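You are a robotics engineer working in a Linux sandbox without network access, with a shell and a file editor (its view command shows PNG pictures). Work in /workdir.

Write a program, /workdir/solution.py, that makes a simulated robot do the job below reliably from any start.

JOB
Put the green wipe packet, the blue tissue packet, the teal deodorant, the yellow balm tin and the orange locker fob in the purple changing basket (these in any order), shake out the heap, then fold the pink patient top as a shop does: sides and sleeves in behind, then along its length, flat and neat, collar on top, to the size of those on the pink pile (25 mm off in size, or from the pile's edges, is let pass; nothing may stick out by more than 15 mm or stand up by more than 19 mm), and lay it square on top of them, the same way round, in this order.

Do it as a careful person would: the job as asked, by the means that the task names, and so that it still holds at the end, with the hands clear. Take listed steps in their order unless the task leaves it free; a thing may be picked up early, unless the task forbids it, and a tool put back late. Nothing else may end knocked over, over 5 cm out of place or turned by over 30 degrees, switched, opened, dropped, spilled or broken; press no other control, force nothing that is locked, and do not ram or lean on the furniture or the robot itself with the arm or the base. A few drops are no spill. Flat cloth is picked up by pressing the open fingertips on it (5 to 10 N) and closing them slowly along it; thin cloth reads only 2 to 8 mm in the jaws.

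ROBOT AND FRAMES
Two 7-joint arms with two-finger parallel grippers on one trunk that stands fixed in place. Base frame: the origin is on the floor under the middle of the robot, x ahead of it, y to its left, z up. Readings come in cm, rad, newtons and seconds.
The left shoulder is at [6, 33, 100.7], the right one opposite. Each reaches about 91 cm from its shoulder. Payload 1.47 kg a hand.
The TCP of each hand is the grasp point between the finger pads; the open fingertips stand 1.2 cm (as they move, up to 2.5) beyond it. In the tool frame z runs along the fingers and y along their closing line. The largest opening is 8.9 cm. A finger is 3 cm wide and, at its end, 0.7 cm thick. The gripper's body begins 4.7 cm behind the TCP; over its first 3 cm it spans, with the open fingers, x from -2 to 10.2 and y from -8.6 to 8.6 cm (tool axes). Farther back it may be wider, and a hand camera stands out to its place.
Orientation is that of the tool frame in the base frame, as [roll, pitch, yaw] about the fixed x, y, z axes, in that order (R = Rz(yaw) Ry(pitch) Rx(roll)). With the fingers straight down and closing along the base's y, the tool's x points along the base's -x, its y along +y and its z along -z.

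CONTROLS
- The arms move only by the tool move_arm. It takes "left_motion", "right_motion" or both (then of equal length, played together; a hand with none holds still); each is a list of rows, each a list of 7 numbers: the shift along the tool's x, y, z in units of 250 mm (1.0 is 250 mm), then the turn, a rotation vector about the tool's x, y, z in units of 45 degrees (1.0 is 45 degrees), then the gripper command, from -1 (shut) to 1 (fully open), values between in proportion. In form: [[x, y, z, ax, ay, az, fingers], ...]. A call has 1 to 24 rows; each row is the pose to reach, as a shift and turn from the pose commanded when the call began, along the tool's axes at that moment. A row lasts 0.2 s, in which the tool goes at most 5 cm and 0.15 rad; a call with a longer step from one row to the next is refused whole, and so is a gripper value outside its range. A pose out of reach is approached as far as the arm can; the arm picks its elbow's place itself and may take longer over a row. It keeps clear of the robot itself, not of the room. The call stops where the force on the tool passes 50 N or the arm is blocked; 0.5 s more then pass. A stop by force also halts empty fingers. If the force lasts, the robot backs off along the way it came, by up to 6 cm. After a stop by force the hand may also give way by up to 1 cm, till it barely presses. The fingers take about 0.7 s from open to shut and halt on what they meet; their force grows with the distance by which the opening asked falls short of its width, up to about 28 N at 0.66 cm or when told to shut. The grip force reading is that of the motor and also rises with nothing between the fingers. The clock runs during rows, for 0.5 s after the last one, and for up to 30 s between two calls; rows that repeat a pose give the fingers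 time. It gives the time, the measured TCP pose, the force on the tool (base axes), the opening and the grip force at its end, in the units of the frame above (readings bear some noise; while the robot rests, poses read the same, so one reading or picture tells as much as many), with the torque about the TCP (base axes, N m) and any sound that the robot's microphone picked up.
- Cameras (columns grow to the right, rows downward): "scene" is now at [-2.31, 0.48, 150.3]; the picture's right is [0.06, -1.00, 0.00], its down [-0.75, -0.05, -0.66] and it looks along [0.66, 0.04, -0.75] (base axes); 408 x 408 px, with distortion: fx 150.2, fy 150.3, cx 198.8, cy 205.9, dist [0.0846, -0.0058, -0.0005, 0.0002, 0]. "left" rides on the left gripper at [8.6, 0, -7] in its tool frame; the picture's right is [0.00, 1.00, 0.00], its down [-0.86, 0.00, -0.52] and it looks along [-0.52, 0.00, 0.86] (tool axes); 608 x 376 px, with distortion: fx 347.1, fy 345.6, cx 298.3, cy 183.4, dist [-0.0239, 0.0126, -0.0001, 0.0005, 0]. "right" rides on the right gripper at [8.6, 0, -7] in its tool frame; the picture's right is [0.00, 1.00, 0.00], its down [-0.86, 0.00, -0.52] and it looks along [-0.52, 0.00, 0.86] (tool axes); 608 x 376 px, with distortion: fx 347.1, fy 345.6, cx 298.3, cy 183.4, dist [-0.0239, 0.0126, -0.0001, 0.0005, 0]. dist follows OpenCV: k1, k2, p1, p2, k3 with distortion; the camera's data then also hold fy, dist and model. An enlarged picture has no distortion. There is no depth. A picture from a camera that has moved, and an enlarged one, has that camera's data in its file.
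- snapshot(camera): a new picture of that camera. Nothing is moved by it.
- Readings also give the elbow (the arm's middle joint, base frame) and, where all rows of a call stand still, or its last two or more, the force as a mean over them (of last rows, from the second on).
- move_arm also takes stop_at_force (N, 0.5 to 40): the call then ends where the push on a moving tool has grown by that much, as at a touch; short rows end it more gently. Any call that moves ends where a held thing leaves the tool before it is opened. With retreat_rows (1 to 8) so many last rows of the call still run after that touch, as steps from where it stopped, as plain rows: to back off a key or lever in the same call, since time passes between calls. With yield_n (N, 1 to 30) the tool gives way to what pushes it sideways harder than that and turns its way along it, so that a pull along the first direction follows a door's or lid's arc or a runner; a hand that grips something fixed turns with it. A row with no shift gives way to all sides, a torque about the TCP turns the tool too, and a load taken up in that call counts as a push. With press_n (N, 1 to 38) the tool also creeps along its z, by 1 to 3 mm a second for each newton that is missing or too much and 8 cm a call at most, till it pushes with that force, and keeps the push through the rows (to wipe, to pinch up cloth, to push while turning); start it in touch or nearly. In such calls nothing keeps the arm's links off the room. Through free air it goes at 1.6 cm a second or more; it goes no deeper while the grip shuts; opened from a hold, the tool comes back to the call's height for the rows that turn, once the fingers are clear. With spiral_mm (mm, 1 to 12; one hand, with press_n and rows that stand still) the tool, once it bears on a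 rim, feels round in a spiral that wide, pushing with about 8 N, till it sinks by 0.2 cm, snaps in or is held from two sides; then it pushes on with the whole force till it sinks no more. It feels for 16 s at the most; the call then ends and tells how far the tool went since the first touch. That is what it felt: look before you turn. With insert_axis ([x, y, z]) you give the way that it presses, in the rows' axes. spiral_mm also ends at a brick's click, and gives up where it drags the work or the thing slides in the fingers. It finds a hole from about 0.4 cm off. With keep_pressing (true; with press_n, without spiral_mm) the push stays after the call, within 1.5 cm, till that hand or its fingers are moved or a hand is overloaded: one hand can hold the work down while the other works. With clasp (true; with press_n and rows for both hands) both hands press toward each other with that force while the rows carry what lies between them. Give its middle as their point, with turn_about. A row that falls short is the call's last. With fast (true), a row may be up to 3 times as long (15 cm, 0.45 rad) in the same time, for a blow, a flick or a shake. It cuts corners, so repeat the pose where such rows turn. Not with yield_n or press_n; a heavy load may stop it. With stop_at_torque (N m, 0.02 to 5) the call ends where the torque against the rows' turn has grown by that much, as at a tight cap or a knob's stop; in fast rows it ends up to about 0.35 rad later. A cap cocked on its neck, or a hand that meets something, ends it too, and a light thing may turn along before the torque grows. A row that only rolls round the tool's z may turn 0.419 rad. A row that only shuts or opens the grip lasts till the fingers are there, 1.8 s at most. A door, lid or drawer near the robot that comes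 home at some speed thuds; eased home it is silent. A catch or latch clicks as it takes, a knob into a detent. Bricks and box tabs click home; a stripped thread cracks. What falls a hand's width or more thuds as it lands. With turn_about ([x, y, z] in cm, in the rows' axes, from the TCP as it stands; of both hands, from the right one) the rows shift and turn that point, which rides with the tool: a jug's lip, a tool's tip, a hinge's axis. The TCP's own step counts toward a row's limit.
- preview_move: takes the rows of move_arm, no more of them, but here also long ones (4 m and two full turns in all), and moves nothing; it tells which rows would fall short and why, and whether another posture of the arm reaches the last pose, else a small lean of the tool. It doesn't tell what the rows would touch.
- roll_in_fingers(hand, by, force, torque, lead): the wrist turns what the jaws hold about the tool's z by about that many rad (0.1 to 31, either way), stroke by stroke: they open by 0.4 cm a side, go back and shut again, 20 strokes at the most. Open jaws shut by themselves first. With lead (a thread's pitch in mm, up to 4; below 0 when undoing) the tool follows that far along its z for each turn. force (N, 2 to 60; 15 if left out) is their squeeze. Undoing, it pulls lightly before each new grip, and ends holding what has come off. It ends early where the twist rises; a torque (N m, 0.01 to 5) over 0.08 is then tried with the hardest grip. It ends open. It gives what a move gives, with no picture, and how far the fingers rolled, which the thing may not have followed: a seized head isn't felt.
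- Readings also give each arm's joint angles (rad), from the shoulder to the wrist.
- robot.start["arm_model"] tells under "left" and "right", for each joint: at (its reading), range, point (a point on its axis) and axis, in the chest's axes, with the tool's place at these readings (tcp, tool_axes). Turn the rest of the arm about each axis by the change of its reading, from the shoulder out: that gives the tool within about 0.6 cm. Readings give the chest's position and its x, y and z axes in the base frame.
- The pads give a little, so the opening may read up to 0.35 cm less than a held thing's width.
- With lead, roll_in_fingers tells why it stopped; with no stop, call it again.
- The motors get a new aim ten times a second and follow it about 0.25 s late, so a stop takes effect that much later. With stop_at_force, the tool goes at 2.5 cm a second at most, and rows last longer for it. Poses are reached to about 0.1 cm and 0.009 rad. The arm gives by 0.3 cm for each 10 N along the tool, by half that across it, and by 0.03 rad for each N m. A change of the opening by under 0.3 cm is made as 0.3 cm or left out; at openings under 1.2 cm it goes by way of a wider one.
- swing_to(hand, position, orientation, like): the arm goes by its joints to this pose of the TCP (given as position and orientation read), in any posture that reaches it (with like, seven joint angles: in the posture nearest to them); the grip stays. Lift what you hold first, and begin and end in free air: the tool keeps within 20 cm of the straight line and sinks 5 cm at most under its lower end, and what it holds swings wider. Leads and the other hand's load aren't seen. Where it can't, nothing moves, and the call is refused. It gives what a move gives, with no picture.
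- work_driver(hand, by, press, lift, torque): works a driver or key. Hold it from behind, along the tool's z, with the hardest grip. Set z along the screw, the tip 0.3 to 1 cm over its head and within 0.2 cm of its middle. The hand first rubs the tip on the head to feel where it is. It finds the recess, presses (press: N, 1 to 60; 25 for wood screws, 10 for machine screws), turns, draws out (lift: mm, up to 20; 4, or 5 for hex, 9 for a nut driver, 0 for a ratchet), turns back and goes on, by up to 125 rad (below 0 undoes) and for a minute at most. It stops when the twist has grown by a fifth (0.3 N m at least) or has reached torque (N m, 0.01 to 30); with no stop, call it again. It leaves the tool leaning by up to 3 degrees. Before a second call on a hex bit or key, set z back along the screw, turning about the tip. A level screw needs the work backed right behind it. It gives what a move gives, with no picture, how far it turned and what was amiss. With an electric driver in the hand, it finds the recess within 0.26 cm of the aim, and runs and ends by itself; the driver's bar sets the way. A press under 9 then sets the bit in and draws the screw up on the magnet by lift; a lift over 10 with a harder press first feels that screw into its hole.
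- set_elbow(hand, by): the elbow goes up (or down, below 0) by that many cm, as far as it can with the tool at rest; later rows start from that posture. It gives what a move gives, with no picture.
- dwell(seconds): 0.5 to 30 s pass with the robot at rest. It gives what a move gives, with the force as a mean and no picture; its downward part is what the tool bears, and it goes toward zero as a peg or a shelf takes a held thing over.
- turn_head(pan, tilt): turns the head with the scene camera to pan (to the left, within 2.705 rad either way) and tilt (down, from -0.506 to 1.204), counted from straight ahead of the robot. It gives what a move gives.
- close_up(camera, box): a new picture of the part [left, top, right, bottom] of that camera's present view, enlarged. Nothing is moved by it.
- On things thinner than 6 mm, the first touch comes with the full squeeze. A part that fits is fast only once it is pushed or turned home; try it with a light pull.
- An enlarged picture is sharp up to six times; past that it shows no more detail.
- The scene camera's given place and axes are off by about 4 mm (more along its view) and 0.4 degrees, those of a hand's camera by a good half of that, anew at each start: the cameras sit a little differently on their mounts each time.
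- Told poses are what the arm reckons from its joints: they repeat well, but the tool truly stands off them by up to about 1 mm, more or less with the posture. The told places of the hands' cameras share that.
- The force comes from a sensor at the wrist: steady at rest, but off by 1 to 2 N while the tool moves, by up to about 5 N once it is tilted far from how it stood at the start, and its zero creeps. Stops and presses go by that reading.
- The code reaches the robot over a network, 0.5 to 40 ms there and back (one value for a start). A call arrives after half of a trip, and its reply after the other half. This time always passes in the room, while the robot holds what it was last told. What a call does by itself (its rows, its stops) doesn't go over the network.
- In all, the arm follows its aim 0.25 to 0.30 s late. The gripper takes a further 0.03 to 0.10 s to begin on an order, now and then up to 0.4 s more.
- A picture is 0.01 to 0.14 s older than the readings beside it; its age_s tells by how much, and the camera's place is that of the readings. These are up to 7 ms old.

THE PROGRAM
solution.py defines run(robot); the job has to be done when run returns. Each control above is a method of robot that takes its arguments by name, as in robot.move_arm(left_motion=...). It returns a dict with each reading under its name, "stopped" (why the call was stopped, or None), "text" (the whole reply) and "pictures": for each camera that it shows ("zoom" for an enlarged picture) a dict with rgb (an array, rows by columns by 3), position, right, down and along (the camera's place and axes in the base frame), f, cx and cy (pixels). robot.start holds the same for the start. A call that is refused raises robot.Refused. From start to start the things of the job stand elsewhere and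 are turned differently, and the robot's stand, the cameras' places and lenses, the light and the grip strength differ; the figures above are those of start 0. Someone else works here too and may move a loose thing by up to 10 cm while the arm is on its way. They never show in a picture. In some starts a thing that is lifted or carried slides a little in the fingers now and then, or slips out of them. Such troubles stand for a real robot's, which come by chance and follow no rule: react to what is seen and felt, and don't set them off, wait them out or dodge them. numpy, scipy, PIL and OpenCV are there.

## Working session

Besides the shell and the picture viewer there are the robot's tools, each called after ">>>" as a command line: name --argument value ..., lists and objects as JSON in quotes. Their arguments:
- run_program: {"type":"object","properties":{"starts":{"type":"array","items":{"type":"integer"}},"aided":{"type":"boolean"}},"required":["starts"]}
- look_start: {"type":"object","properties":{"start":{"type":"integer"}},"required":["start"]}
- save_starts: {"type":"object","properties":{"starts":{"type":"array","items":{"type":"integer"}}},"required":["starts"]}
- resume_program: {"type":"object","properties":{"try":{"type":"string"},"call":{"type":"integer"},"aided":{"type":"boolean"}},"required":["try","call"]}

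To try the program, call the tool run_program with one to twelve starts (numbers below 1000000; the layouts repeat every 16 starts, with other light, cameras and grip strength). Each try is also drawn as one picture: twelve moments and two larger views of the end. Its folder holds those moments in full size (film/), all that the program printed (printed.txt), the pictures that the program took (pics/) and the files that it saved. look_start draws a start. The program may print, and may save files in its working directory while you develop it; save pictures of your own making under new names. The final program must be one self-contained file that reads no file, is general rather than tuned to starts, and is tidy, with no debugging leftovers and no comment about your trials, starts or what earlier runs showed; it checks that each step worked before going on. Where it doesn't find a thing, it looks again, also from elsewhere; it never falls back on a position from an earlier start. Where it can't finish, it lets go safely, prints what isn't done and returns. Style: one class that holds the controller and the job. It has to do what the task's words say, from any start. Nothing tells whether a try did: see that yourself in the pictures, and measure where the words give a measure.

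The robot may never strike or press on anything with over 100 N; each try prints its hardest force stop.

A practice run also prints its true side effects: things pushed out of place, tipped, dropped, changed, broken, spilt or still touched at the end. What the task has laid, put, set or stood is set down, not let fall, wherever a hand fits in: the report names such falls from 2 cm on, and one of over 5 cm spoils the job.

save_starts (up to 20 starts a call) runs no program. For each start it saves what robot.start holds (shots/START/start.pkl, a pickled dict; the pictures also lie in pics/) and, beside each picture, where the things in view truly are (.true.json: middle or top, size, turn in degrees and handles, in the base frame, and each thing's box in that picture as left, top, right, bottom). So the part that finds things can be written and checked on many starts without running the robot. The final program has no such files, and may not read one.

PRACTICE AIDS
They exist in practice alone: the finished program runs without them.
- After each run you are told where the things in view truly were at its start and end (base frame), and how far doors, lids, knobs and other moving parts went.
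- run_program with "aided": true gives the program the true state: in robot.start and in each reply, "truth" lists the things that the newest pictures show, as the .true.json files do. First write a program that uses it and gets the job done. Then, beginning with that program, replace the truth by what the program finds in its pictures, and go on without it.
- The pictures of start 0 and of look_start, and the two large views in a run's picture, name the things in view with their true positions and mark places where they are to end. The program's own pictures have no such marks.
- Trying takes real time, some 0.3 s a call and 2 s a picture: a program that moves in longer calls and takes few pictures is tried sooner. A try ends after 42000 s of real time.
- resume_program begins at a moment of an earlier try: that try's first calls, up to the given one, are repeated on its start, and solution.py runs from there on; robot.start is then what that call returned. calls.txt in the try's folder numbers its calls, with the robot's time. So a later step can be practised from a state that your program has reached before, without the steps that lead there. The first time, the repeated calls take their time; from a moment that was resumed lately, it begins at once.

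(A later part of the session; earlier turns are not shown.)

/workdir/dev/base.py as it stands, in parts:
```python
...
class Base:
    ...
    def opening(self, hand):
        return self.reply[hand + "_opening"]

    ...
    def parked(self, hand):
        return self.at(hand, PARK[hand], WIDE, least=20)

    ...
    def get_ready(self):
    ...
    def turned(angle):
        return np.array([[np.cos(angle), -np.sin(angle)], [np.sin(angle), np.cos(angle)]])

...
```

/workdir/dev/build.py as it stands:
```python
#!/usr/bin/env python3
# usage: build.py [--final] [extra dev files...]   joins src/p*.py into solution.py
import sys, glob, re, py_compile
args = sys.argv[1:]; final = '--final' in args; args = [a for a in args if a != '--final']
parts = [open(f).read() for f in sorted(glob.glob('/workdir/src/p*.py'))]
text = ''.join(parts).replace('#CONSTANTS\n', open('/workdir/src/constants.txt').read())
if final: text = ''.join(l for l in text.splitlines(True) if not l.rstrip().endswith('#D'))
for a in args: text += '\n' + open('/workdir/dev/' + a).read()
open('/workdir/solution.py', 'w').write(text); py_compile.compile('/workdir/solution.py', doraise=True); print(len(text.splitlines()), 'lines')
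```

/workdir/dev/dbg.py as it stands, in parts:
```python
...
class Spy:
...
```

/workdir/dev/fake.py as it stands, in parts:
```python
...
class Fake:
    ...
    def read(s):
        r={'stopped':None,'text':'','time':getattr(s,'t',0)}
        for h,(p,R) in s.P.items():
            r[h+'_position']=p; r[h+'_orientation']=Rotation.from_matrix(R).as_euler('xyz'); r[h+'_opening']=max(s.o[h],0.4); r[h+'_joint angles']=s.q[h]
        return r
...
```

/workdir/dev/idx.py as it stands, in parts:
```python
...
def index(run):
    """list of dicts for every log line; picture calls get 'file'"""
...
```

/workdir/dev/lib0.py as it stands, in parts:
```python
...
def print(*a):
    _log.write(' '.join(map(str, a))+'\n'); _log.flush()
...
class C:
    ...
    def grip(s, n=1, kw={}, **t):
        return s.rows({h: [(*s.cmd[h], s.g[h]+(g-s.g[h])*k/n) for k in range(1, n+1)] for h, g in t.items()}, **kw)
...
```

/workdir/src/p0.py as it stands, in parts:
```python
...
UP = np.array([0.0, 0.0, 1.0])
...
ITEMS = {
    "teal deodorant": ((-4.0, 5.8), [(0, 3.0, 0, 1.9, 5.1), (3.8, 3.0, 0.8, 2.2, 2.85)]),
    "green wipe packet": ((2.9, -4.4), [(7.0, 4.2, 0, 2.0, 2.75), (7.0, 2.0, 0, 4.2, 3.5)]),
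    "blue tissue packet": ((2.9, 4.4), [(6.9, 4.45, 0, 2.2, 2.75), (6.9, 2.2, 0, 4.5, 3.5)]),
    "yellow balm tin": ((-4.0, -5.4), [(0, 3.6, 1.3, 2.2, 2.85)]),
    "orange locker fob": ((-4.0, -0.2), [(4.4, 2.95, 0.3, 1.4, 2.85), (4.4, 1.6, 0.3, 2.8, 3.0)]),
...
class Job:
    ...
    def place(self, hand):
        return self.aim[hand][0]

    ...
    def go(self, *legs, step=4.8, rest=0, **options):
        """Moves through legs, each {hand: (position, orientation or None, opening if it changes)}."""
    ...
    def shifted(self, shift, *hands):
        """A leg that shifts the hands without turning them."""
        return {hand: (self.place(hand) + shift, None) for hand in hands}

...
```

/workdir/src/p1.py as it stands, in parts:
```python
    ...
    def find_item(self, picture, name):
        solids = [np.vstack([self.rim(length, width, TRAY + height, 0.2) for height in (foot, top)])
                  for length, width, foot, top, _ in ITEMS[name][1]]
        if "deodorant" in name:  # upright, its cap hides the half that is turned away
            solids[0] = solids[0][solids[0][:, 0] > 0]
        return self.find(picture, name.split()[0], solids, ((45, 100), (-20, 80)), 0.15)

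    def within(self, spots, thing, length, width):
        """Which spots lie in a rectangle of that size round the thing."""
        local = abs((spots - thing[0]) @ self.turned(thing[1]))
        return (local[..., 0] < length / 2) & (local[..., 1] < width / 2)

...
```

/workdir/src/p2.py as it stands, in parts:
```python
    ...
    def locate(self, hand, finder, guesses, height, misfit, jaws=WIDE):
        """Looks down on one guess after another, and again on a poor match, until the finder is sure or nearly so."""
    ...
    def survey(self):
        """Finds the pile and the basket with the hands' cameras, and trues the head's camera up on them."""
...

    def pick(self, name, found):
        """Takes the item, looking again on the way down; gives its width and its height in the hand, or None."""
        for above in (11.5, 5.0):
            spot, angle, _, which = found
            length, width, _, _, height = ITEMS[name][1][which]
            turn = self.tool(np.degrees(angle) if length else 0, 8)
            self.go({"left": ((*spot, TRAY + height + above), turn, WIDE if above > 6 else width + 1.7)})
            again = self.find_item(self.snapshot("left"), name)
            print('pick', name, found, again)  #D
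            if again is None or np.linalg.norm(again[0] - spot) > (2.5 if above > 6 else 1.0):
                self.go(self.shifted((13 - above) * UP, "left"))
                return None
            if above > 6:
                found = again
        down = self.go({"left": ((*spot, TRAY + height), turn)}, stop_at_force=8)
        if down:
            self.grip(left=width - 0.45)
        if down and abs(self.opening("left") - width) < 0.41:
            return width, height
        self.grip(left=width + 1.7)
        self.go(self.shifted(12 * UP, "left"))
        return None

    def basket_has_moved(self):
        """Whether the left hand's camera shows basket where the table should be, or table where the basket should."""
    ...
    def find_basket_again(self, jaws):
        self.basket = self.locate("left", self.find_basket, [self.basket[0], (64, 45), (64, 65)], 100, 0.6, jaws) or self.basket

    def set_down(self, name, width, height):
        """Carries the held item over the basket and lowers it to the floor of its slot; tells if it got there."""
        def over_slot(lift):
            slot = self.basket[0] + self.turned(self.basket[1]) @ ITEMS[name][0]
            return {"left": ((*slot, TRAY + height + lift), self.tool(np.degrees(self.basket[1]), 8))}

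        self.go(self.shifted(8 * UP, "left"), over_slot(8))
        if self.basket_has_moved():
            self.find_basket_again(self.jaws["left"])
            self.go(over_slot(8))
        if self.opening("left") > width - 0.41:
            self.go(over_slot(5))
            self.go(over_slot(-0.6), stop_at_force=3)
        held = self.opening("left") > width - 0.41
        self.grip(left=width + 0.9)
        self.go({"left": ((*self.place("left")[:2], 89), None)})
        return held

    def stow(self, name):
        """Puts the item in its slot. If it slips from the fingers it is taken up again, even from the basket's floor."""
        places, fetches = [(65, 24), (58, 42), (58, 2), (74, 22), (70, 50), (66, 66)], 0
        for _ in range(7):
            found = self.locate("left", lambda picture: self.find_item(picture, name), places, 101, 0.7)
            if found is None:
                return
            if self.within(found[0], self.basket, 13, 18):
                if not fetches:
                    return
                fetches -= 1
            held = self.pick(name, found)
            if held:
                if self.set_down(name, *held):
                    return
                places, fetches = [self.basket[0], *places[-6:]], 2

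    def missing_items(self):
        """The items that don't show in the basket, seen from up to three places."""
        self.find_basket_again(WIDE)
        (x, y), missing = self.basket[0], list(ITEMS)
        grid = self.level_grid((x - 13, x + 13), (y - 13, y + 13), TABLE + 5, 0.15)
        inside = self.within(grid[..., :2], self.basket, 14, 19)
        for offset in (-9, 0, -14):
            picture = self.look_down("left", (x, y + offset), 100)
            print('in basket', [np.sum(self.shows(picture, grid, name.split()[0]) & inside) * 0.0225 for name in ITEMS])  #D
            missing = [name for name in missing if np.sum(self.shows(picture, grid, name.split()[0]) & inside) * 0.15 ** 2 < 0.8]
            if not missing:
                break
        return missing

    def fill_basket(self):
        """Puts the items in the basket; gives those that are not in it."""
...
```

View /workdir/runs/030_start602/film.png

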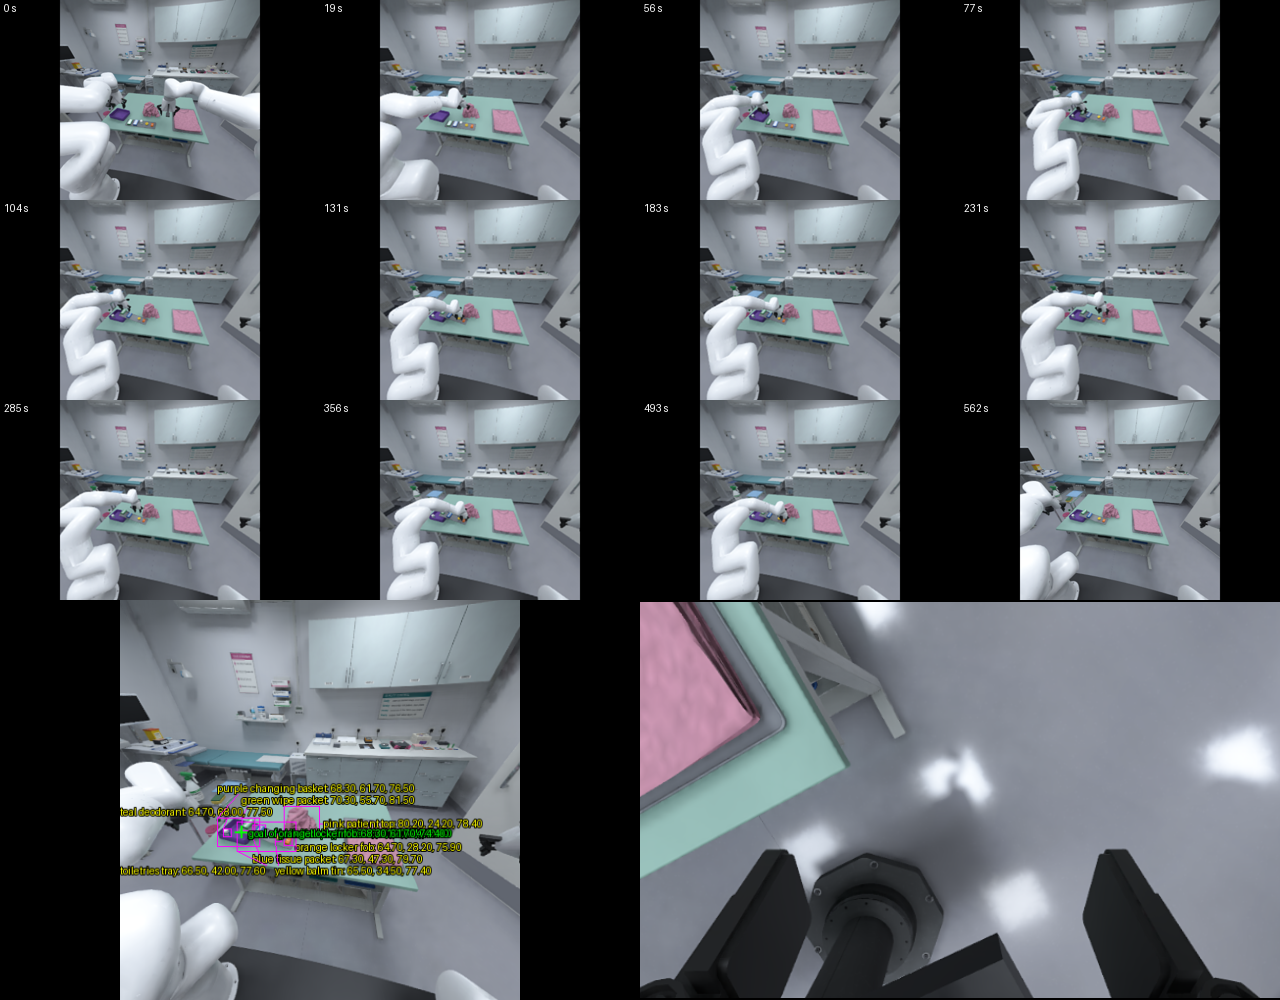

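```bash
cd /workdir/dev; python3 - <<'E'
import glob,json,re,collections,numpy as np
from idx import *
for s in (0,10):
  for f in glob.glob(f'/workdir/shots/{s}/pics/*scene.true.json'):
    for t in json.load(open(f))['things']:
        if any(k in t['name'] for k in('tray','basket','packet','fob','balm','deod')) and s==10: print({k:v for k,v in t.items() if k!='box'})
res=collections.defaultdict(list); slips=[]
for run in sorted(glob.glob('/workdir/runs/0*')):
    if not os.path.exists(run+'/log.txt'): continue
    idx=index(run)
    for i,d in enumerate(idx):
        if d['line'].startswith('pick ') and i+3<len(idx) and all(idx[i+k].get('call')=='move_arm' and 'lo' in idx[i+k] for k in(1,2,3)) and run[-12:-9]>='026':
            a,b,c=idx[i+1:i+4]; res[d['line'].split()[1]].append((b['lo'],round(float(np.linalg.norm(b['lF']-a['lF'])),1),run[-3:]))
        if 'left the tool' in d['line'] and 't' in d and d['t']<150 and 'l' in d: slips.append((os.path.basename(run),d['t'],d['l'].tolist(),d['lo']))
for k,v in res.items():
    o=np.array([x[0] for x in v]); f=np.array([x[1] for x in v]); print(k,len(v),'open',np.percentile(o,[0,5,50,95,100]),'dF',np.percentile(f,[50,95,100]),[x for x in v if abs(x[0]-np.median(o))>0.08 or x[1]>1.0])
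print(slips)
E
```

```text
{'name': 'green wipe packet', 'centre': [58.5, 44.1, 75.4], 'size': [7.0, 4.2, 2.0], 'yaw': 0.0, 'tilt': 0, 'foot_top_z': [74.4, 76.4]}
{'name': 'cubicle basket', 'top': [68.2, 61.7, 74.4], 'size': [19.4, 14.4], 'yaw': -99.0}
{'name': 'blue tissue packet', 'centre': [58.5, 36.6, 75.5], 'size': [7.0, 4.5, 2.2], 'yaw': 0.0, 'tilt': 0, 'foot_top_z': [74.4, 76.6]}
{'name': 'teal deodorant', 'centre': [58.5, 29.6, 77.5], 'size': [3.0, 3.0, 6.2], 'yaw': -90.0, 'tilt': 0, 'foot_top_z': [74.4, 80.6]}
{'name': 'yellow balm tin', 'centre': [58.5, 23.2, 75.5], 'size': [3.6, 3.6, 2.2], 'yaw': -90.0, 'tilt': 0, 'foot_top_z': [74.4, 76.6]}
{'name': 'orange locker fob', 'centre': [58.5, 16.8, 75.2], 'size': [3.0, 4.6, 1.6], 'yaw': -90.0, 'tilt': 0, 'foot_top_z': [74.4, 76.0]}
{'name': 'toiletries tray', 'centre': [58.5, 30.6, 74.4], 'size': [36.0, 9.2, 0.8], 'yaw': -90.0, 'tilt': 0, 'foot_top_z': [74.0, 74.8]}
teal 50 open [2.94 2.96 3.   3.01 3.01] dF [0.2 0.5 1.9] [(3.01, 1.9, '402')]
green 51 open [4.19 4.19 4.2  4.24 4.4 ] dF [0.3 2.4 3.4] [(4.21, 2.0, '410'), (4.25, 3.1, '410'), (4.2, 2.8, '512'), (4.4, 3.4, '602')]
blue 49 open [4.39  4.4   4.44  4.456 6.2  ] dF [0.3  2.26 2.7 ] [(4.43, 2.7, '302'), (4.44, 2.2, '303'), (4.44, 2.2, '311'), (4.44, 1.1, '409'), (4.45, 2.5, '520'), (4.44, 2.3, '523'), (6.2, 0.4, '516'), (6.16, 0.3, '516'), (4.45, 2.0, '600')]
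yellow 74 open [3.15 3.51 3.56 5.29 5.29] dF [0.3 2.5 2.9] [(3.19, 0.3, '302'), (3.56, 2.6, '303'), (3.56, 2.5, '305'), (5.23, 0.7, '515'), (3.51, 1.1, '519'), (3.56, 2.5, '524'), (3.57, 2.8, '525'), (3.48, 0.6, '516'), (5.29, 0.4, '602'), (5.29, 0.3, '602'), (5.29, 0.8, '602'), (5.29, 0.1, '602'), (5.29, 0.2, '602'), (5.29, 0.3, '602'), (5.29, 0.6, '602'), (5.24, 0.6, '602'), (5.24, 0.1, '602'), (5.24, 0.6, '602'), (5.24, 0.4, '602'), (5.24, 0.0, '602'), (5.24, 1.0, '602'), (5.24, 0.3, '602'), (5.29, 1.3, '602'), (5.29, 0.8, '602'), (5.24, 2.3, '602'), (5.24, 0.2, '602'), (5.24, 0.5, '602'), (5.29, 0.4, '602'), (5.24, 0.5, '602'), (3.56, 2.9, '605'), (3.15, 0.1, '608')]
orange 81 open [2.5  2.99 3.01 4.67 4.73] dF [0.4 2.2 3. ] [(3.0, 2.5, 'rt5'), (2.5, 0.3, '308'), (3.01, 3.0, '400'), (3.0, 2.4, '408'), (3.0, 2.2, '513'), (3.0, 1.6, '516'), (4.68, 0.1, '600'), (4.64, 0.5, '600'), (4.67, 0.4, '602'), (4.64, 0.8, '602'), (4.64, 0.4, '602'), (4.64, 0.7, '602'), (4.64, 1.2, '602'), (4.64, 0.3, '602'), (4.61, 0.6, '602'), (4.64, 1.5, '602'), (4.61, 0.4, '602'), (4.61, 0.7, '602'), (4.61, 0.7, '602'), (4.64, 0.2, '602'), (4.67, 0.5, '602'), (4.64, 0.2, '602'), (4.64, 0.4, '602'), (4.61, 0.2, '602'), (4.64, 0.1, '602'), (4.64, 0.5, '602'), (4.64, 0.6, '602'), (4.73, 2.1, '602'), (4.61, 2.4, '602'), (4.64, 0.9, '604'), (4.64, 0.6, '604'), (4.69, 0.5, '605'), (4.6, 0.6, '608'), (4.67, 0.8, '608'), (4.67, 1.0, '609'), (4.64, 0.9, '610'), (4.67, 0.7, '610')]
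[('012_start101', 128.0, [72.1, 38.0, 118.0], 8.87), ('012_start108', 124.9, [72.1, 38.0, 118.0], 8.89), ('016_start201', 140.4, [49.8, 52.1, 107.8], 8.87), ('016_start203', 42.7, [59.0, 45.8, 85.1], 3.81), ('017_start201', 24.8, [67.8, 32.2, 77.9], 0.0), ('017_start203', 26.1, [67.5, 32.0, 77.7], 0.0), ('017_start204', 25.4, [67.7, 31.9, 77.8], 0.0), ('017_start206', 27.7, [67.8, 32.0, 77.8], 0.0), ('018_start201', 27.6, [67.9, 32.1, 77.9], 0.0), ('018_start203', 24.9, [67.6, 32.0, 77.7], 0.0), ('018_start204', 27.7, [67.7, 32.0, 77.8], 0.0), ('018_start206', 25.8, [67.7, 32.0, 77.8], 0.0), ('020_start222', 127.1, [71.9, 18.0, 96.2], 0.0), ('027_start410', 56.1, [65.9, 52.3, 85.0], 3.63), ('029_start516', 32.6, [59.7, 30.5, 87.5], 2.48), ('029_start516', 51.8, [59.7, 29.9, 87.5], 2.48), ('029_start516', 92.2, [69.9, 49.4, 85.1], 3.64), ('029_start525', 45.8, [61.5, 39.9, 85.0], 3.71), ('030_start602', 56.5, [66.3, 52.2, 85.2], 3.72)]
```

```bash
cd /workdir; python3 - <<'E'
def sub(path, old, new):
    t=open(path).read(); assert t.count(old)==1,(path,old,t.count(old)); open(path,'w').write(t.replace(old,new))
P2='src/p2.py'
t=open(P2).read(); a=t.index('    def stow('); b=t.index('    def missing_items(')
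t=t[:a]+'''    def stow(self, name):
        """Puts the item in the basket. After a miss or a slip it may lie by the tray's rim, and is gripped above that."""
        for higher in (0, 0.4, 0.4, 0, 0.4, 0.8):
            found = self.locate("left", lambda picture: self.find_item(picture, name),
                                [(65, 24), (58, 42), (58, 2), (74, 22), (70, 50), (66, 66)], 101, 0.7)
            if found is None or self.within(found[0], self.basket, 13, 18):
                return
            held = self.pick(name, found, higher)
            if held and self.set_down(name, *held):
                return

'''+t[b:]
open(P2,'w').write(t)
sub(P2,'def pick(self, name, found):','def pick(self, name, found, higher):')
sub(P2,'''            length, width, _, _, height = ITEMS[name][1][which]
''','''            length, width, _, _, height = ITEMS[name][1][which]
            height += higher
''')
sub(P2,'''if down and abs(self.opening("left") - width) < 0.41:''','''if down and -0.41 < self.opening("left") - width < 0.13:''')
sub(P2,'''        self.go(self.shifted(8 * UP, "left"), over_slot(8))
        if self.basket_has_moved():
            self.find_basket_again(self.jaws["left"])
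            self.go(over_slot(8))
        if self.opening("left") > width - 0.41:
            self.go(over_slot(5))
            self.go(over_slot(-0.6), stop_at_force=3)
        held = self.opening("left") > width - 0.41
        self.grip(left=width + 0.9)
        self.go({"left": ((*self.place("left")[:2], 89), None)})
        return held
''','''        def held():
            return self.opening("left") > width - 0.41

        self.go(self.shifted(8 * UP, "left"), over_slot(7.5), over_slot(4.8))
        if held() and self.basket_has_moved():
            self.go(over_slot(8))
            self.find_basket_again(self.jaws["left"])
            self.go(over_slot(8), over_slot(4.8))
        if held():
            self.go(over_slot(-0.6), stop_at_force=3)
        arrived = held()
        self.grip(left=width + 0.9)
        self.go({"left": ((*self.place("left")[:2], 89), None)})
        return arrived
''')
E
cat > dev/x5.py <<'E'
def run(robot):
    rng = np.random.default_rng(int(robot.start['pictures']['scene']['rgb'].sum()) % 100000)
    robot = Spy(robot); j = Job(robot); order = [list(ITEMS)[i] for i in rng.permutation(5)]; victim, fooled = order[:2], order[2:3]; base = j.set_down
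    def set_down(name, width, height):
        if name in fooled:
            fooled.clear(); shift = j.turned(rng.uniform(0, 6.3)) @ (rng.uniform(2.5, 6), 0); print('== TEST SHIFT', name, shift)
            j.basket = (j.basket[0] + shift, *j.basket[1:])
        if name not in victim: return base(name, width, height)
        victim.remove(name); here = j.place('left'); goal = j.basket[0] + j.turned(j.basket[1]) @ (ITEMS[name][0][0], -14.5)
        spot = here[:2] + (goal - here[:2]) * rng.uniform(0.3, 1.0)
        j.go(j.shifted(8 * UP, 'left'), {'left': ((*spot, here[2] + 8), None)})
        print('== TEST RELEASE', name, spot); j.grip(left=width + 0.9); j.go({'left': ((*j.place('left')[:2], 89), None)})
        return False
    j.set_down = set_down
    j.get_ready(); j.survey(); print('missing', j.fill_basket()); j.go(j.parked('left'))
E
python3 dev/build.py dbg.py x5.py
```

```text
1120 lines
```

>>> run_program --starts '[602,611,612,613,614,615,616,617,618,619]' --aided true

```text
start 602: the program ran to its end; ended at 166 s after 136 calls; force stops 0; side effects: none; picture: runs/031_start602/film.png
truly, at the start (base frame, cm): green wipe packet middle [58.5, 44.1, 75.4], turned 0.0 degrees; cubicle basket top [68.2, 61.7, 74.4], turned -99.0 degrees; blue tissue packet middle [58.5, 36.6, 75.5], turned 0.0 degrees; teal deodorant middle [58.5, 29.6, 77.5], turned -90.0 degrees; yellow balm tin middle [58.5, 23.2, 75.5], turned -90.0 degrees; orange locker fob middle [58.5, 16.8, 75.2], turned -90.0 degrees; pink patient top middle [80.2, 24.3, 78.4], its own corners (two of the hem, then the upper outer ends) [[70.8, 23.4, 74.4], [81.2, 26.1, 74.2], [72.1, 11.7, 75.2], [73.3, 30.2, 74.1]], the middle of its top edge [91.1, 21.1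, 74.5], 12% lying open; toiletries tray middle [58.5, 30.6, 74.4], turned -90.0 degrees; purple changing basket middle [68.2, 61.7, 76.5], turned -99.0 degrees
truly, at the end (base frame, cm): green wipe packet middle [70.5, 56.8, 75.4], turned -9.0 degrees; cubicle basket top [68.2, 61.7, 74.4], turned -99.0 degrees; blue tissue packet middle [71.6, 65.7, 75.5], turned -8.0 degrees; teal deodorant middle [64.7, 68.0, 77.5], turned -100.0 degrees; yellow balm tin middle [63.6, 56.9, 75.5], turned -99.0 degrees; orange locker fob middle [64.5, 62.1, 75.2], turned -99.0 degrees; pink patient top middle [80.2, 24.3, 78.4], its own corners (two of the hem, then the upper outer ends) [[70.8, 23.4, 74.4], [81.2, 26.1, 74.2], [72.1, 11.7, 75.2], [73.3, 30.2, 74.1]], the middle of its top edge [91.1, 21.1, 74.5], 12% lying open; purple changing basket middle [68.2, 61.7, 76.5], turned -99.0 degrees

start 611: the program ran to its end; ended at 180 s after 162 calls; force stops 0; side effects: cub rollon on the floor; cub rollon was dropped, not set down; teal deodorant was let fall 6 cm into its place; picture: runs/031_start611/film.png
truly, at the start (base frame, cm): green wipe packet middle [56.9, 38.1, 75.4], turned 1.0 degrees; cubicle basket top [57.5, 54.8, 74.4], turned -90.0 degrees; blue tissue packet middle [57.0, 30.6, 75.5], turned 1.0 degrees; teal deodorant middle [57.1, 23.6, 77.5], turned -89.0 degrees; yellow balm tin middle [57.3, 17.2, 75.5], turned -89.0 degrees; orange locker fob middle [57.4, 10.8, 75.2], turned -89.0 degrees; pink patient top middle [80.2, 19.3, 78.4], its own corners (two of the hem, then the upper outer ends) [[70.8, 18.4, 74.4], [81.2, 21.1, 74.2], [72.1, 6.7, 75.2], [73.3, 25.2, 74.1]], the middle of its top edge [91.1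, 16.1, 74.5], 12% lying open; purple changing basket middle [57.5, 54.8, 76.5], turned -90.0 degrees; toiletries tray middle [57.1, 24.6, 74.4], turned -89.0 degrees
truly, at the end (base frame, cm): green wipe packet middle [60.3, 50.4, 75.4], turned 0.0 degrees; cubicle basket top [57.5, 54.8, 74.4], turned -90.0 degrees; blue tissue packet middle [60.5, 59.5, 75.5], turned 0.0 degrees; teal deodorant middle [53.6, 38.3, 1.5], turned -91.0 degrees; yellow balm tin middle [53.5, 49.6, 75.5], turned -90.0 degrees; orange locker fob middle [53.5, 54.9, 75.2], turned -90.0 degrees; pink patient top middle [80.2, 19.3, 78.4], its own corners (two of the hem, then the upper outer ends) [[70.8, 18.4, 74.4], [81.2, 21.1, 74.2], [72.1, 6.7, 75.2], [73.3, 25.2, 74.1]], the middle of its top edge [91.1, 16.1, 74.5], 12% lying open; purple changing basket middle [57.5, 54.8, 76.5], turned -90.0 degrees

start 612: the program ran to its end; ended at 142 s after 113 calls; force stops 0; side effects: none; picture: runs/031_start612/film.png
truly, at the start (base frame, cm): green wipe packet middle [60.1, 36.7, 75.4], turned -9.0 degrees; cubicle basket top [66.9, 54.1, 74.4], turned -93.0 degrees; blue tissue packet middle [58.9, 29.3, 75.5], turned -9.0 degrees; teal deodorant middle [57.8, 22.4, 77.5], turned -99.0 degrees; yellow balm tin middle [56.8, 16.1, 75.5], turned -99.0 degrees; orange locker fob middle [55.9, 9.8, 75.2], turned -99.0 degrees; pink patient top middle [81.8, 14.8, 78.4], its own corners (two of the hem, then the upper outer ends) [[91.2, 15.6, 74.4], [80.8, 12.9, 74.2], [89.9, 27.3, 75.2], [88.7, 8.8, 74.1]], the middle of its top edge [70.9, 17.9, 74.5], 12% lying open; toiletries tray middle [58.0, 23.4, 74.4], turned -99.0 degrees
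truly, at the end (base frame, cm): green wipe packet middle [69.5, 50.1, 75.4], turned -2.0 degrees; cubicle basket top [66.9, 54.1, 74.4], turned -93.0 degrees; blue tissue packet middle [70.0, 58.7, 75.5], turned -2.0 degrees; teal deodorant middle [62.7, 60.4, 77.5], turned -103.0 degrees; yellow balm tin middle [62.9, 49.4, 75.5], turned -167.0 degrees; orange locker fob middle [62.8, 54.5, 75.2], turned -92.0 degrees; pink patient top middle [81.8, 14.8, 78.4], its own corners (two of the hem, then the upper outer ends) [[91.2, 15.6, 74.4], [80.8, 12.9, 74.2], [89.9, 27.3, 75.2], [88.7, 8.8, 74.1]], the middle of its top edge [70.9, 17.9, 74.5], 12% lying open; purple changing basket middle [66.9, 54.1, 76.5], turned -93.0 degrees

start 613: the program ran to its end; ended at 142 s after 107 calls; force stops 0; side effects: none; picture: runs/031_start613/film.png
truly, at the start (base frame, cm): green wipe packet middle [55.2, 32.8, 75.4], turned 1.0 degrees; cubicle basket top [69.9, 50.6, 74.4], turned -100.0 degrees; blue tissue packet middle [55.3, 25.3, 75.5], turned 1.0 degrees; teal deodorant middle [55.5, 18.3, 77.5], turned -89.0 degrees; yellow balm tin middle [55.6, 11.9, 75.5], turned -89.0 degrees; orange locker fob middle [55.7, 5.5, 75.2], turned -89.0 degrees; pink patient top middle [80.2, 14.3, 78.4], its own corners (two of the hem, then the upper outer ends) [[70.8, 13.4, 74.4], [81.2, 16.1, 74.2], [72.1, 1.7, 75.2], [73.3, 20.2, 74.1]], the middle of its top edge [91.1, 11.1, 74.5], 12% lying open; folded pink top middle [75.0, -28.3, 77.3], turned -93.0 degrees
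truly, at the end (base frame, cm): green wipe packet middle [72.0, 45.7, 75.4], turned -9.0 degrees; cubicle basket top [69.9, 50.6, 74.4], turned -100.0 degrees; blue tissue packet middle [73.4, 54.8, 75.5], turned -9.0 degrees; teal deodorant middle [66.3, 57.3, 77.5], turned -98.0 degrees; yellow balm tin middle [65.1, 46.1, 75.5], turned -93.0 degrees; orange locker fob middle [65.9, 51.1, 75.2], turned -99.0 degrees; pink patient top middle [80.2, 14.3, 78.4], its own corners (two of the hem, then the upper outer ends) [[70.8, 13.4, 74.4], [81.2, 16.1, 74.2], [72.1, 1.7, 75.2], [73.3, 20.2, 74.1]], the middle of its top edge [91.1, 11.1, 74.5], 12% lying open; purple changing basket middle [69.9, 50.6, 76.5], turned -100.0 degrees

start 614: the program ran to its end; ended at 171 s after 156 calls; force stops 0; side effects: cub balm was dropped, not set down; yellow balm tin was let fall 7 cm into its place; picture: runs/031_start614/film.png
truly, at the start (base frame, cm): green wipe packet middle [59.4, 33.0, 75.4], turned -9.0 degrees; cubicle basket top [60.1, 53.4, 74.4], turned -90.0 degrees; blue tissue packet middle [58.3, 25.6, 75.5], turned -9.0 degrees; teal deodorant middle [57.2, 18.7, 77.5], turned -99.0 degrees; yellow balm tin middle [56.2, 12.4, 75.5], turned -99.0 degrees; orange locker fob middle [55.2, 6.0, 75.2], turned -99.0 degrees; pink patient top middle [80.2, 14.3, 78.4], its own corners (two of the hem, then the upper outer ends) [[70.8, 13.4, 74.4], [81.2, 16.1, 74.2], [72.1, 1.7, 75.2], [73.3, 20.2, 74.1]], the middle of its top edge [91.1, 11.1, 74.5], 12% lying open; purple changing basket middle [60.1, 53.4, 76.5], turned -90.0 degrees; toiletries tray middle [57.3, 19.7, 74.4], turned -99.0 degrees
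truly, at the end (base frame, cm): green wipe packet middle [63.0, 48.9, 75.4], turned 0.0 degrees; cubicle basket top [60.1, 53.4, 74.4], turned -90.0 degrees; blue tissue packet middle [63.0, 57.7, 75.5], turned 0.0 degrees; teal deodorant middle [55.6, 59.2, 77.5], turned -100.0 degrees; yellow balm tin middle [54.5, 26.7, 75.8], turned 144.0 degrees; orange locker fob middle [56.1, 53.4, 75.2], turned -90.0 degrees; pink patient top middle [80.2, 14.3, 78.4], its own corners (two of the hem, then the upper outer ends) [[70.8, 13.4, 74.4], [81.2, 16.1, 74.2], [72.1, 1.7, 75.2], [73.3, 20.2, 74.1]], the middle of its top edge [91.1, 11.1, 74.5], 12% lying open; purple changing basket middle [60.1, 53.4, 76.5], turned -90.0 degrees

start 615: the program ran to its end; ended at 148 s after 113 calls; force stops 0; side effects: none; picture: runs/031_start615/film.png
truly, at the start (base frame, cm): green wipe packet middle [59.3, 32.5, 75.4], turned -7.0 degrees; cubicle basket top [67.9, 52.1, 74.4], turned -94.0 degrees; blue tissue packet middle [58.4, 25.0, 75.5], turned -7.0 degrees; teal deodorant middle [57.5, 18.1, 77.5], turned -97.0 degrees; yellow balm tin middle [56.7, 11.8, 75.5], turned -97.0 degrees; orange locker fob middle [55.9, 5.4, 75.2], turned -97.0 degrees; pink patient top middle [81.8, 9.8, 78.4], its own corners (two of the hem, then the upper outer ends) [[91.2, 10.6, 74.4], [80.8, 7.9, 74.2], [89.9, 22.3, 75.2], [88.7, 3.8, 74.1]], the middle of its top edge [70.9, 12.9, 74.5], 12% lying open; toiletries tray middle [57.6, 19.1, 74.4], turned -97.0 degrees; purple changing basket middle [67.9, 52.1, 76.5], turned -94.0 degrees; folded pink top middle [74.4, -29.7, 77.3], turned -92.0 degrees
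truly, at the end (base frame, cm): green wipe packet middle [70.3, 47.5, 75.4], turned -5.0 degrees; cubicle basket top [67.9, 52.1, 74.4], turned -94.0 degrees; blue tissue packet middle [71.0, 56.3, 75.5], turned -4.0 degrees; teal deodorant middle [64.1, 58.2, 77.5], turned -102.0 degrees; yellow balm tin middle [63.7, 47.3, 75.5], turned -102.0 degrees; orange locker fob middle [64.0, 52.6, 75.2], turned -94.0 degrees; pink patient top middle [81.8, 9.8, 78.4], its own corners (two of the hem, then the upper outer ends) [[91.2, 10.6, 74.4], [80.8, 7.9, 74.2], [89.9, 22.3, 75.2], [88.7, 3.8, 74.1]], the middle of its top edge [70.9, 12.9, 74.5], 12% lying open; purple changing basket middle [67.9, 52.1, 76.5], turned -94.0 degrees
truly, parts that move: disinfectant spray trigger turns from 0 (shut) to 22 (open) degrees: -0 at the start, -0 to -0 on the way, -0 at the end

start 616: the program ran to its end; ended at 168 s after 151 calls; force stops 0; side effects: cub fob on the floor; cub fob was dropped, not set down; picture: runs/031_start616/film.png
truly, at the start (base frame, cm): green wipe packet middle [57.2, 31.8, 75.4], turned -2.0 degrees; cubicle basket top [59.0, 48.3, 74.4], turned -91.0 degrees; blue tissue packet middle [56.9, 24.3, 75.5], turned -2.0 degrees; teal deodorant middle [56.6, 17.3, 77.5], turned -92.0 degrees; yellow balm tin middle [56.3, 10.9, 75.5], turned -92.0 degrees; orange locker fob middle [56.1, 4.5, 75.2], turned -92.0 degrees; pink patient top middle [80.2, 14.3, 78.4], its own corners (two of the hem, then the upper outer ends) [[70.8, 13.4, 74.4], [81.2, 16.1, 74.2], [72.1, 1.7, 75.2], [73.3, 20.2, 74.1]], the middle of its top edge [91.1, 11.1, 74.5], 12% lying open
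truly, at the end (base frame, cm): green wipe packet middle [61.9, 44.2, 75.4], turned 0.0 degrees; cubicle basket top [59.0, 48.3, 74.4], turned -91.0 degrees; blue tissue packet middle [61.8, 52.8, 75.5], turned 0.0 degrees; teal deodorant middle [54.5, 54.2, 77.5], turned -93.0 degrees; yellow balm tin middle [54.9, 43.2, 75.5], turned -93.0 degrees; orange locker fob middle [64.6, 87.3, 1.5], turned 173.0 degrees; pink patient top middle [80.2, 14.3, 78.4], its own corners (two of the hem, then the upper outer ends) [[70.8, 13.4, 74.4], [81.2, 16.1, 74.2], [72.1, 1.7, 75.2], [73.3, 20.2, 74.1]], the middle of its top edge [91.1, 11.1, 74.5], 12% lying open; purple changing basket middle [59.0, 48.3, 76.5], turned -91.0 degrees
truly, parts that move: disinfectant spray trigger turns from 0 (shut) to 22 (open) degrees: -0 at the start, -0 to -0 on the way, -0 at the end

start 617: the program ran to its end; ended at 142 s after 107 calls; force stops 0; side effects: none; picture: runs/031_start617/film.png
truly, at the start (base frame, cm): green wipe packet middle [56.3, 33.7, 75.4], turned -4.0 degrees; cubicle basket top [64.9, 53.2, 74.4], turned -61.0 degrees; blue tissue packet middle [55.9, 26.2, 75.5], turned -4.0 degrees; teal deodorant middle [55.4, 19.2, 77.5], turned -94.0 degrees; yellow balm tin middle [55.0, 12.8, 75.5], turned -94.0 degrees; orange locker fob middle [54.6, 6.4, 75.2], turned -94.0 degrees; pink patient top middle [80.2, 14.3, 78.4], its own corners (two of the hem, then the upper outer ends) [[70.8, 13.4, 74.4], [81.2, 16.1, 74.2], [72.1, 1.7, 75.2], [73.3, 20.2, 74.1]], the middle of its top edge [91.1, 11.1, 74.5], 12% lying open; toiletries tray middle [55.5, 20.2, 74.4], turned -94.0 degrees
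truly, at the end (base frame, cm): green wipe packet middle [69.5, 50.6, 75.4], turned 29.0 degrees; cubicle basket top [64.9, 53.2, 74.4], turned -61.0 degrees; blue tissue packet middle [65.2, 58.4, 75.5], turned 30.0 degrees; teal deodorant middle [58.3, 56.2, 77.5], turned -64.0 degrees; yellow balm tin middle [64.3, 46.6, 75.5], turned -65.0 degrees; orange locker fob middle [62.0, 51.2, 75.9], turned -152.0 degrees; pink patient top middle [80.2, 14.3, 78.4], its own corners (two of the hem, then the upper outer ends) [[70.8, 13.4, 74.4], [81.2, 16.1, 74.2], [72.1, 1.7, 75.2], [73.3, 20.2, 74.1]], the middle of its top edge [91.1, 11.1, 74.5], 12% lying open; purple changing basket middle [64.9, 53.2, 76.5], turned -61.0 degrees

start 618: the program ran to its end; ended at 153 s after 115 calls; force stops 0; side effects: none; picture: runs/031_start618/film.png
truly, at the start (base frame, cm): green wipe packet middle [58.5, 44.1, 75.4], turned 0.0 degrees; cubicle basket top [68.2, 61.7, 74.4], turned -99.0 degrees; blue tissue packet middle [58.5, 36.6, 75.5], turned 0.0 degrees; teal deodorant middle [58.5, 29.6, 77.5], turned -90.0 degrees; yellow balm tin middle [58.5, 23.2, 75.5], turned -90.0 degrees; orange locker fob middle [58.5, 16.8, 75.2], turned -90.0 degrees; pink patient top middle [80.2, 24.3, 78.4], its own corners (two of the hem, then the upper outer ends) [[70.8, 23.4, 74.4], [81.2, 26.1, 74.2], [72.1, 11.7, 75.2], [73.3, 30.2, 74.1]], the middle of its top edge [91.1, 21.1, 74.5], 12% lying open; toiletries tray middle [58.5, 30.6, 74.4], turned -90.0 degrees; folded pink top middle [74.2, -21.5, 77.3], turned -88.0 degrees
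truly, at the end (base frame, cm): green wipe packet middle [70.3, 56.7, 75.4], turned -9.0 degrees; cubicle basket top [68.2, 61.7, 74.4], turned -99.0 degrees; blue tissue packet middle [71.8, 65.7, 75.5], turned -9.0 degrees; teal deodorant middle [64.7, 68.1, 77.5], turned -99.0 degrees; yellow balm tin middle [63.4, 56.9, 75.5], turned -104.0 degrees; orange locker fob middle [64.2, 62.2, 75.2], turned -99.0 degrees; pink patient top middle [80.2, 24.3, 78.4], its own corners (two of the hem, then the upper outer ends) [[70.8, 23.4, 74.4], [81.2, 26.1, 74.2], [72.1, 11.7, 75.2], [73.3, 30.2, 74.1]], the middle of its top edge [91.1, 21.1, 74.5], 12% lying open; purple changing basket middle [68.2, 61.7, 76.5], turned -99.0 degrees

start 619: the program ran to its end; ended at 147 s after 117 calls; force stops 0; side effects: none; picture: runs/031_start619/film.png
truly, at the start (base frame, cm): green wipe packet middle [54.7, 37.1, 75.4], turned 0.0 degrees; cubicle basket top [60.2, 58.8, 74.4], turned -96.0 degrees; blue tissue packet middle [54.7, 29.6, 75.5], turned 0.0 degrees; teal deodorant middle [54.8, 22.6, 77.5], turned -90.0 degrees; yellow balm tin middle [54.8, 16.2, 75.5], turned -90.0 degrees; orange locker fob middle [54.8, 9.8, 75.2], turned -90.0 degrees; pink patient top middle [80.2, 19.3, 78.4], its own corners (two of the hem, then the upper outer ends) [[70.8, 18.4, 74.4], [81.2, 21.1, 74.2], [72.1, 6.7, 75.2], [73.3, 25.2, 74.1]], the middle of its top edge [91.1, 16.1, 74.5], 12% lying open; toiletries tray middle [54.8, 23.6, 74.4], turned -90.0 degrees; purple changing basket middle [60.2, 58.8, 76.5], turned -96.0 degrees
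truly, at the end (base frame, cm): green wipe packet middle [62.6, 54.3, 75.4], turned -6.0 degrees; cubicle basket top [60.2, 58.9, 74.4], turned -96.0 degrees; blue tissue packet middle [63.5, 63.6, 75.5], turned -5.0 degrees; teal deodorant middle [56.3, 65.5, 77.7], turned -12.0 degrees; yellow balm tin middle [55.9, 54.2, 75.5], turned -95.0 degrees; orange locker fob middle [56.3, 59.5, 75.2], turned -96.0 degrees; pink patient top middle [80.2, 19.3, 78.4], its own corners (two of the hem, then the upper outer ends) [[70.8, 18.4, 74.4], [81.2, 21.1, 74.2], [72.1, 6.7, 75.2], [73.3, 25.2, 74.1]], the middle of its top edge [91.1, 16.1, 74.5], 12% lying open; purple changing basket middle [60.2, 58.9, 76.5], turned -96.0 degrees
```

```bash
cd /workdir; ls; ls dev; ls runs | tail -30; wc -l src/*
```

```text
__pycache__
dev
pics
runs
shots
solution.py
src
start0
_state.py
all.py
base.py
bk.py
build.py
chain.py
cl.py
cl2.py
cloth1.py
cls.py
col.py
dbg.py
dry.py
e1.py
e2.py
e3.py
e4.py
e5.py
e6.py
fake.py
fl3.py
fl4.py
fl5.py
g1.py
gaps.py
ghost.py
hang.py
hangv.py
hd.py
hd2.py
hd3.py
hd4.py
hd5.py
hemv.py
holdbig.py
holds.py
holds2.py
hp.py
hp2.py
idx.py
kin.py
last.sh
lay.py
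lib0.py
lv.py
mk.sh
mkstate.py
mont.py
neck2.py
neck3.py
neck4.py
necks.py
nv.py
off.py
optfling.py
optfling2.py
optfling3.py
optswing.py
optswing2.py
optswing3.py
prev.py
prof.py
pv.py
r1.py
rl.py
rl2.py
sed.sh
seq.py
sk.py
sleevev.py
sq.py
src016
src020
src025
src026
src027
src029
stage.py
stereo.py
sw3.py
sw4.py
times.py
tips.py
tipv.py
top.py
top2.py
trailv.py
turnv.py
tv.py
util.py
views.py
x1.py
x2.py
x3.py
x4.py
x5.py
029_start517
029_start519
029_start520
029_start522
029_start523
029_start524
029_start525
029_start526
030_start516
030_start600
030_start601
030_start602
030_start603
030_start604
030_start605
030_start606
030_start607
030_start608
030_start609
030_start610
031_start602
031_start611
031_start612
031_start613
031_start614
031_start615
031_start616
031_start617
031_start618
031_start619
   11 src/constants.txt
  193 src/p0.py
  191 src/p1.py
  133 src/p2.py
  260 src/p3.py
  246 src/p4.py
   44 src/p5.py
 1078 total
```

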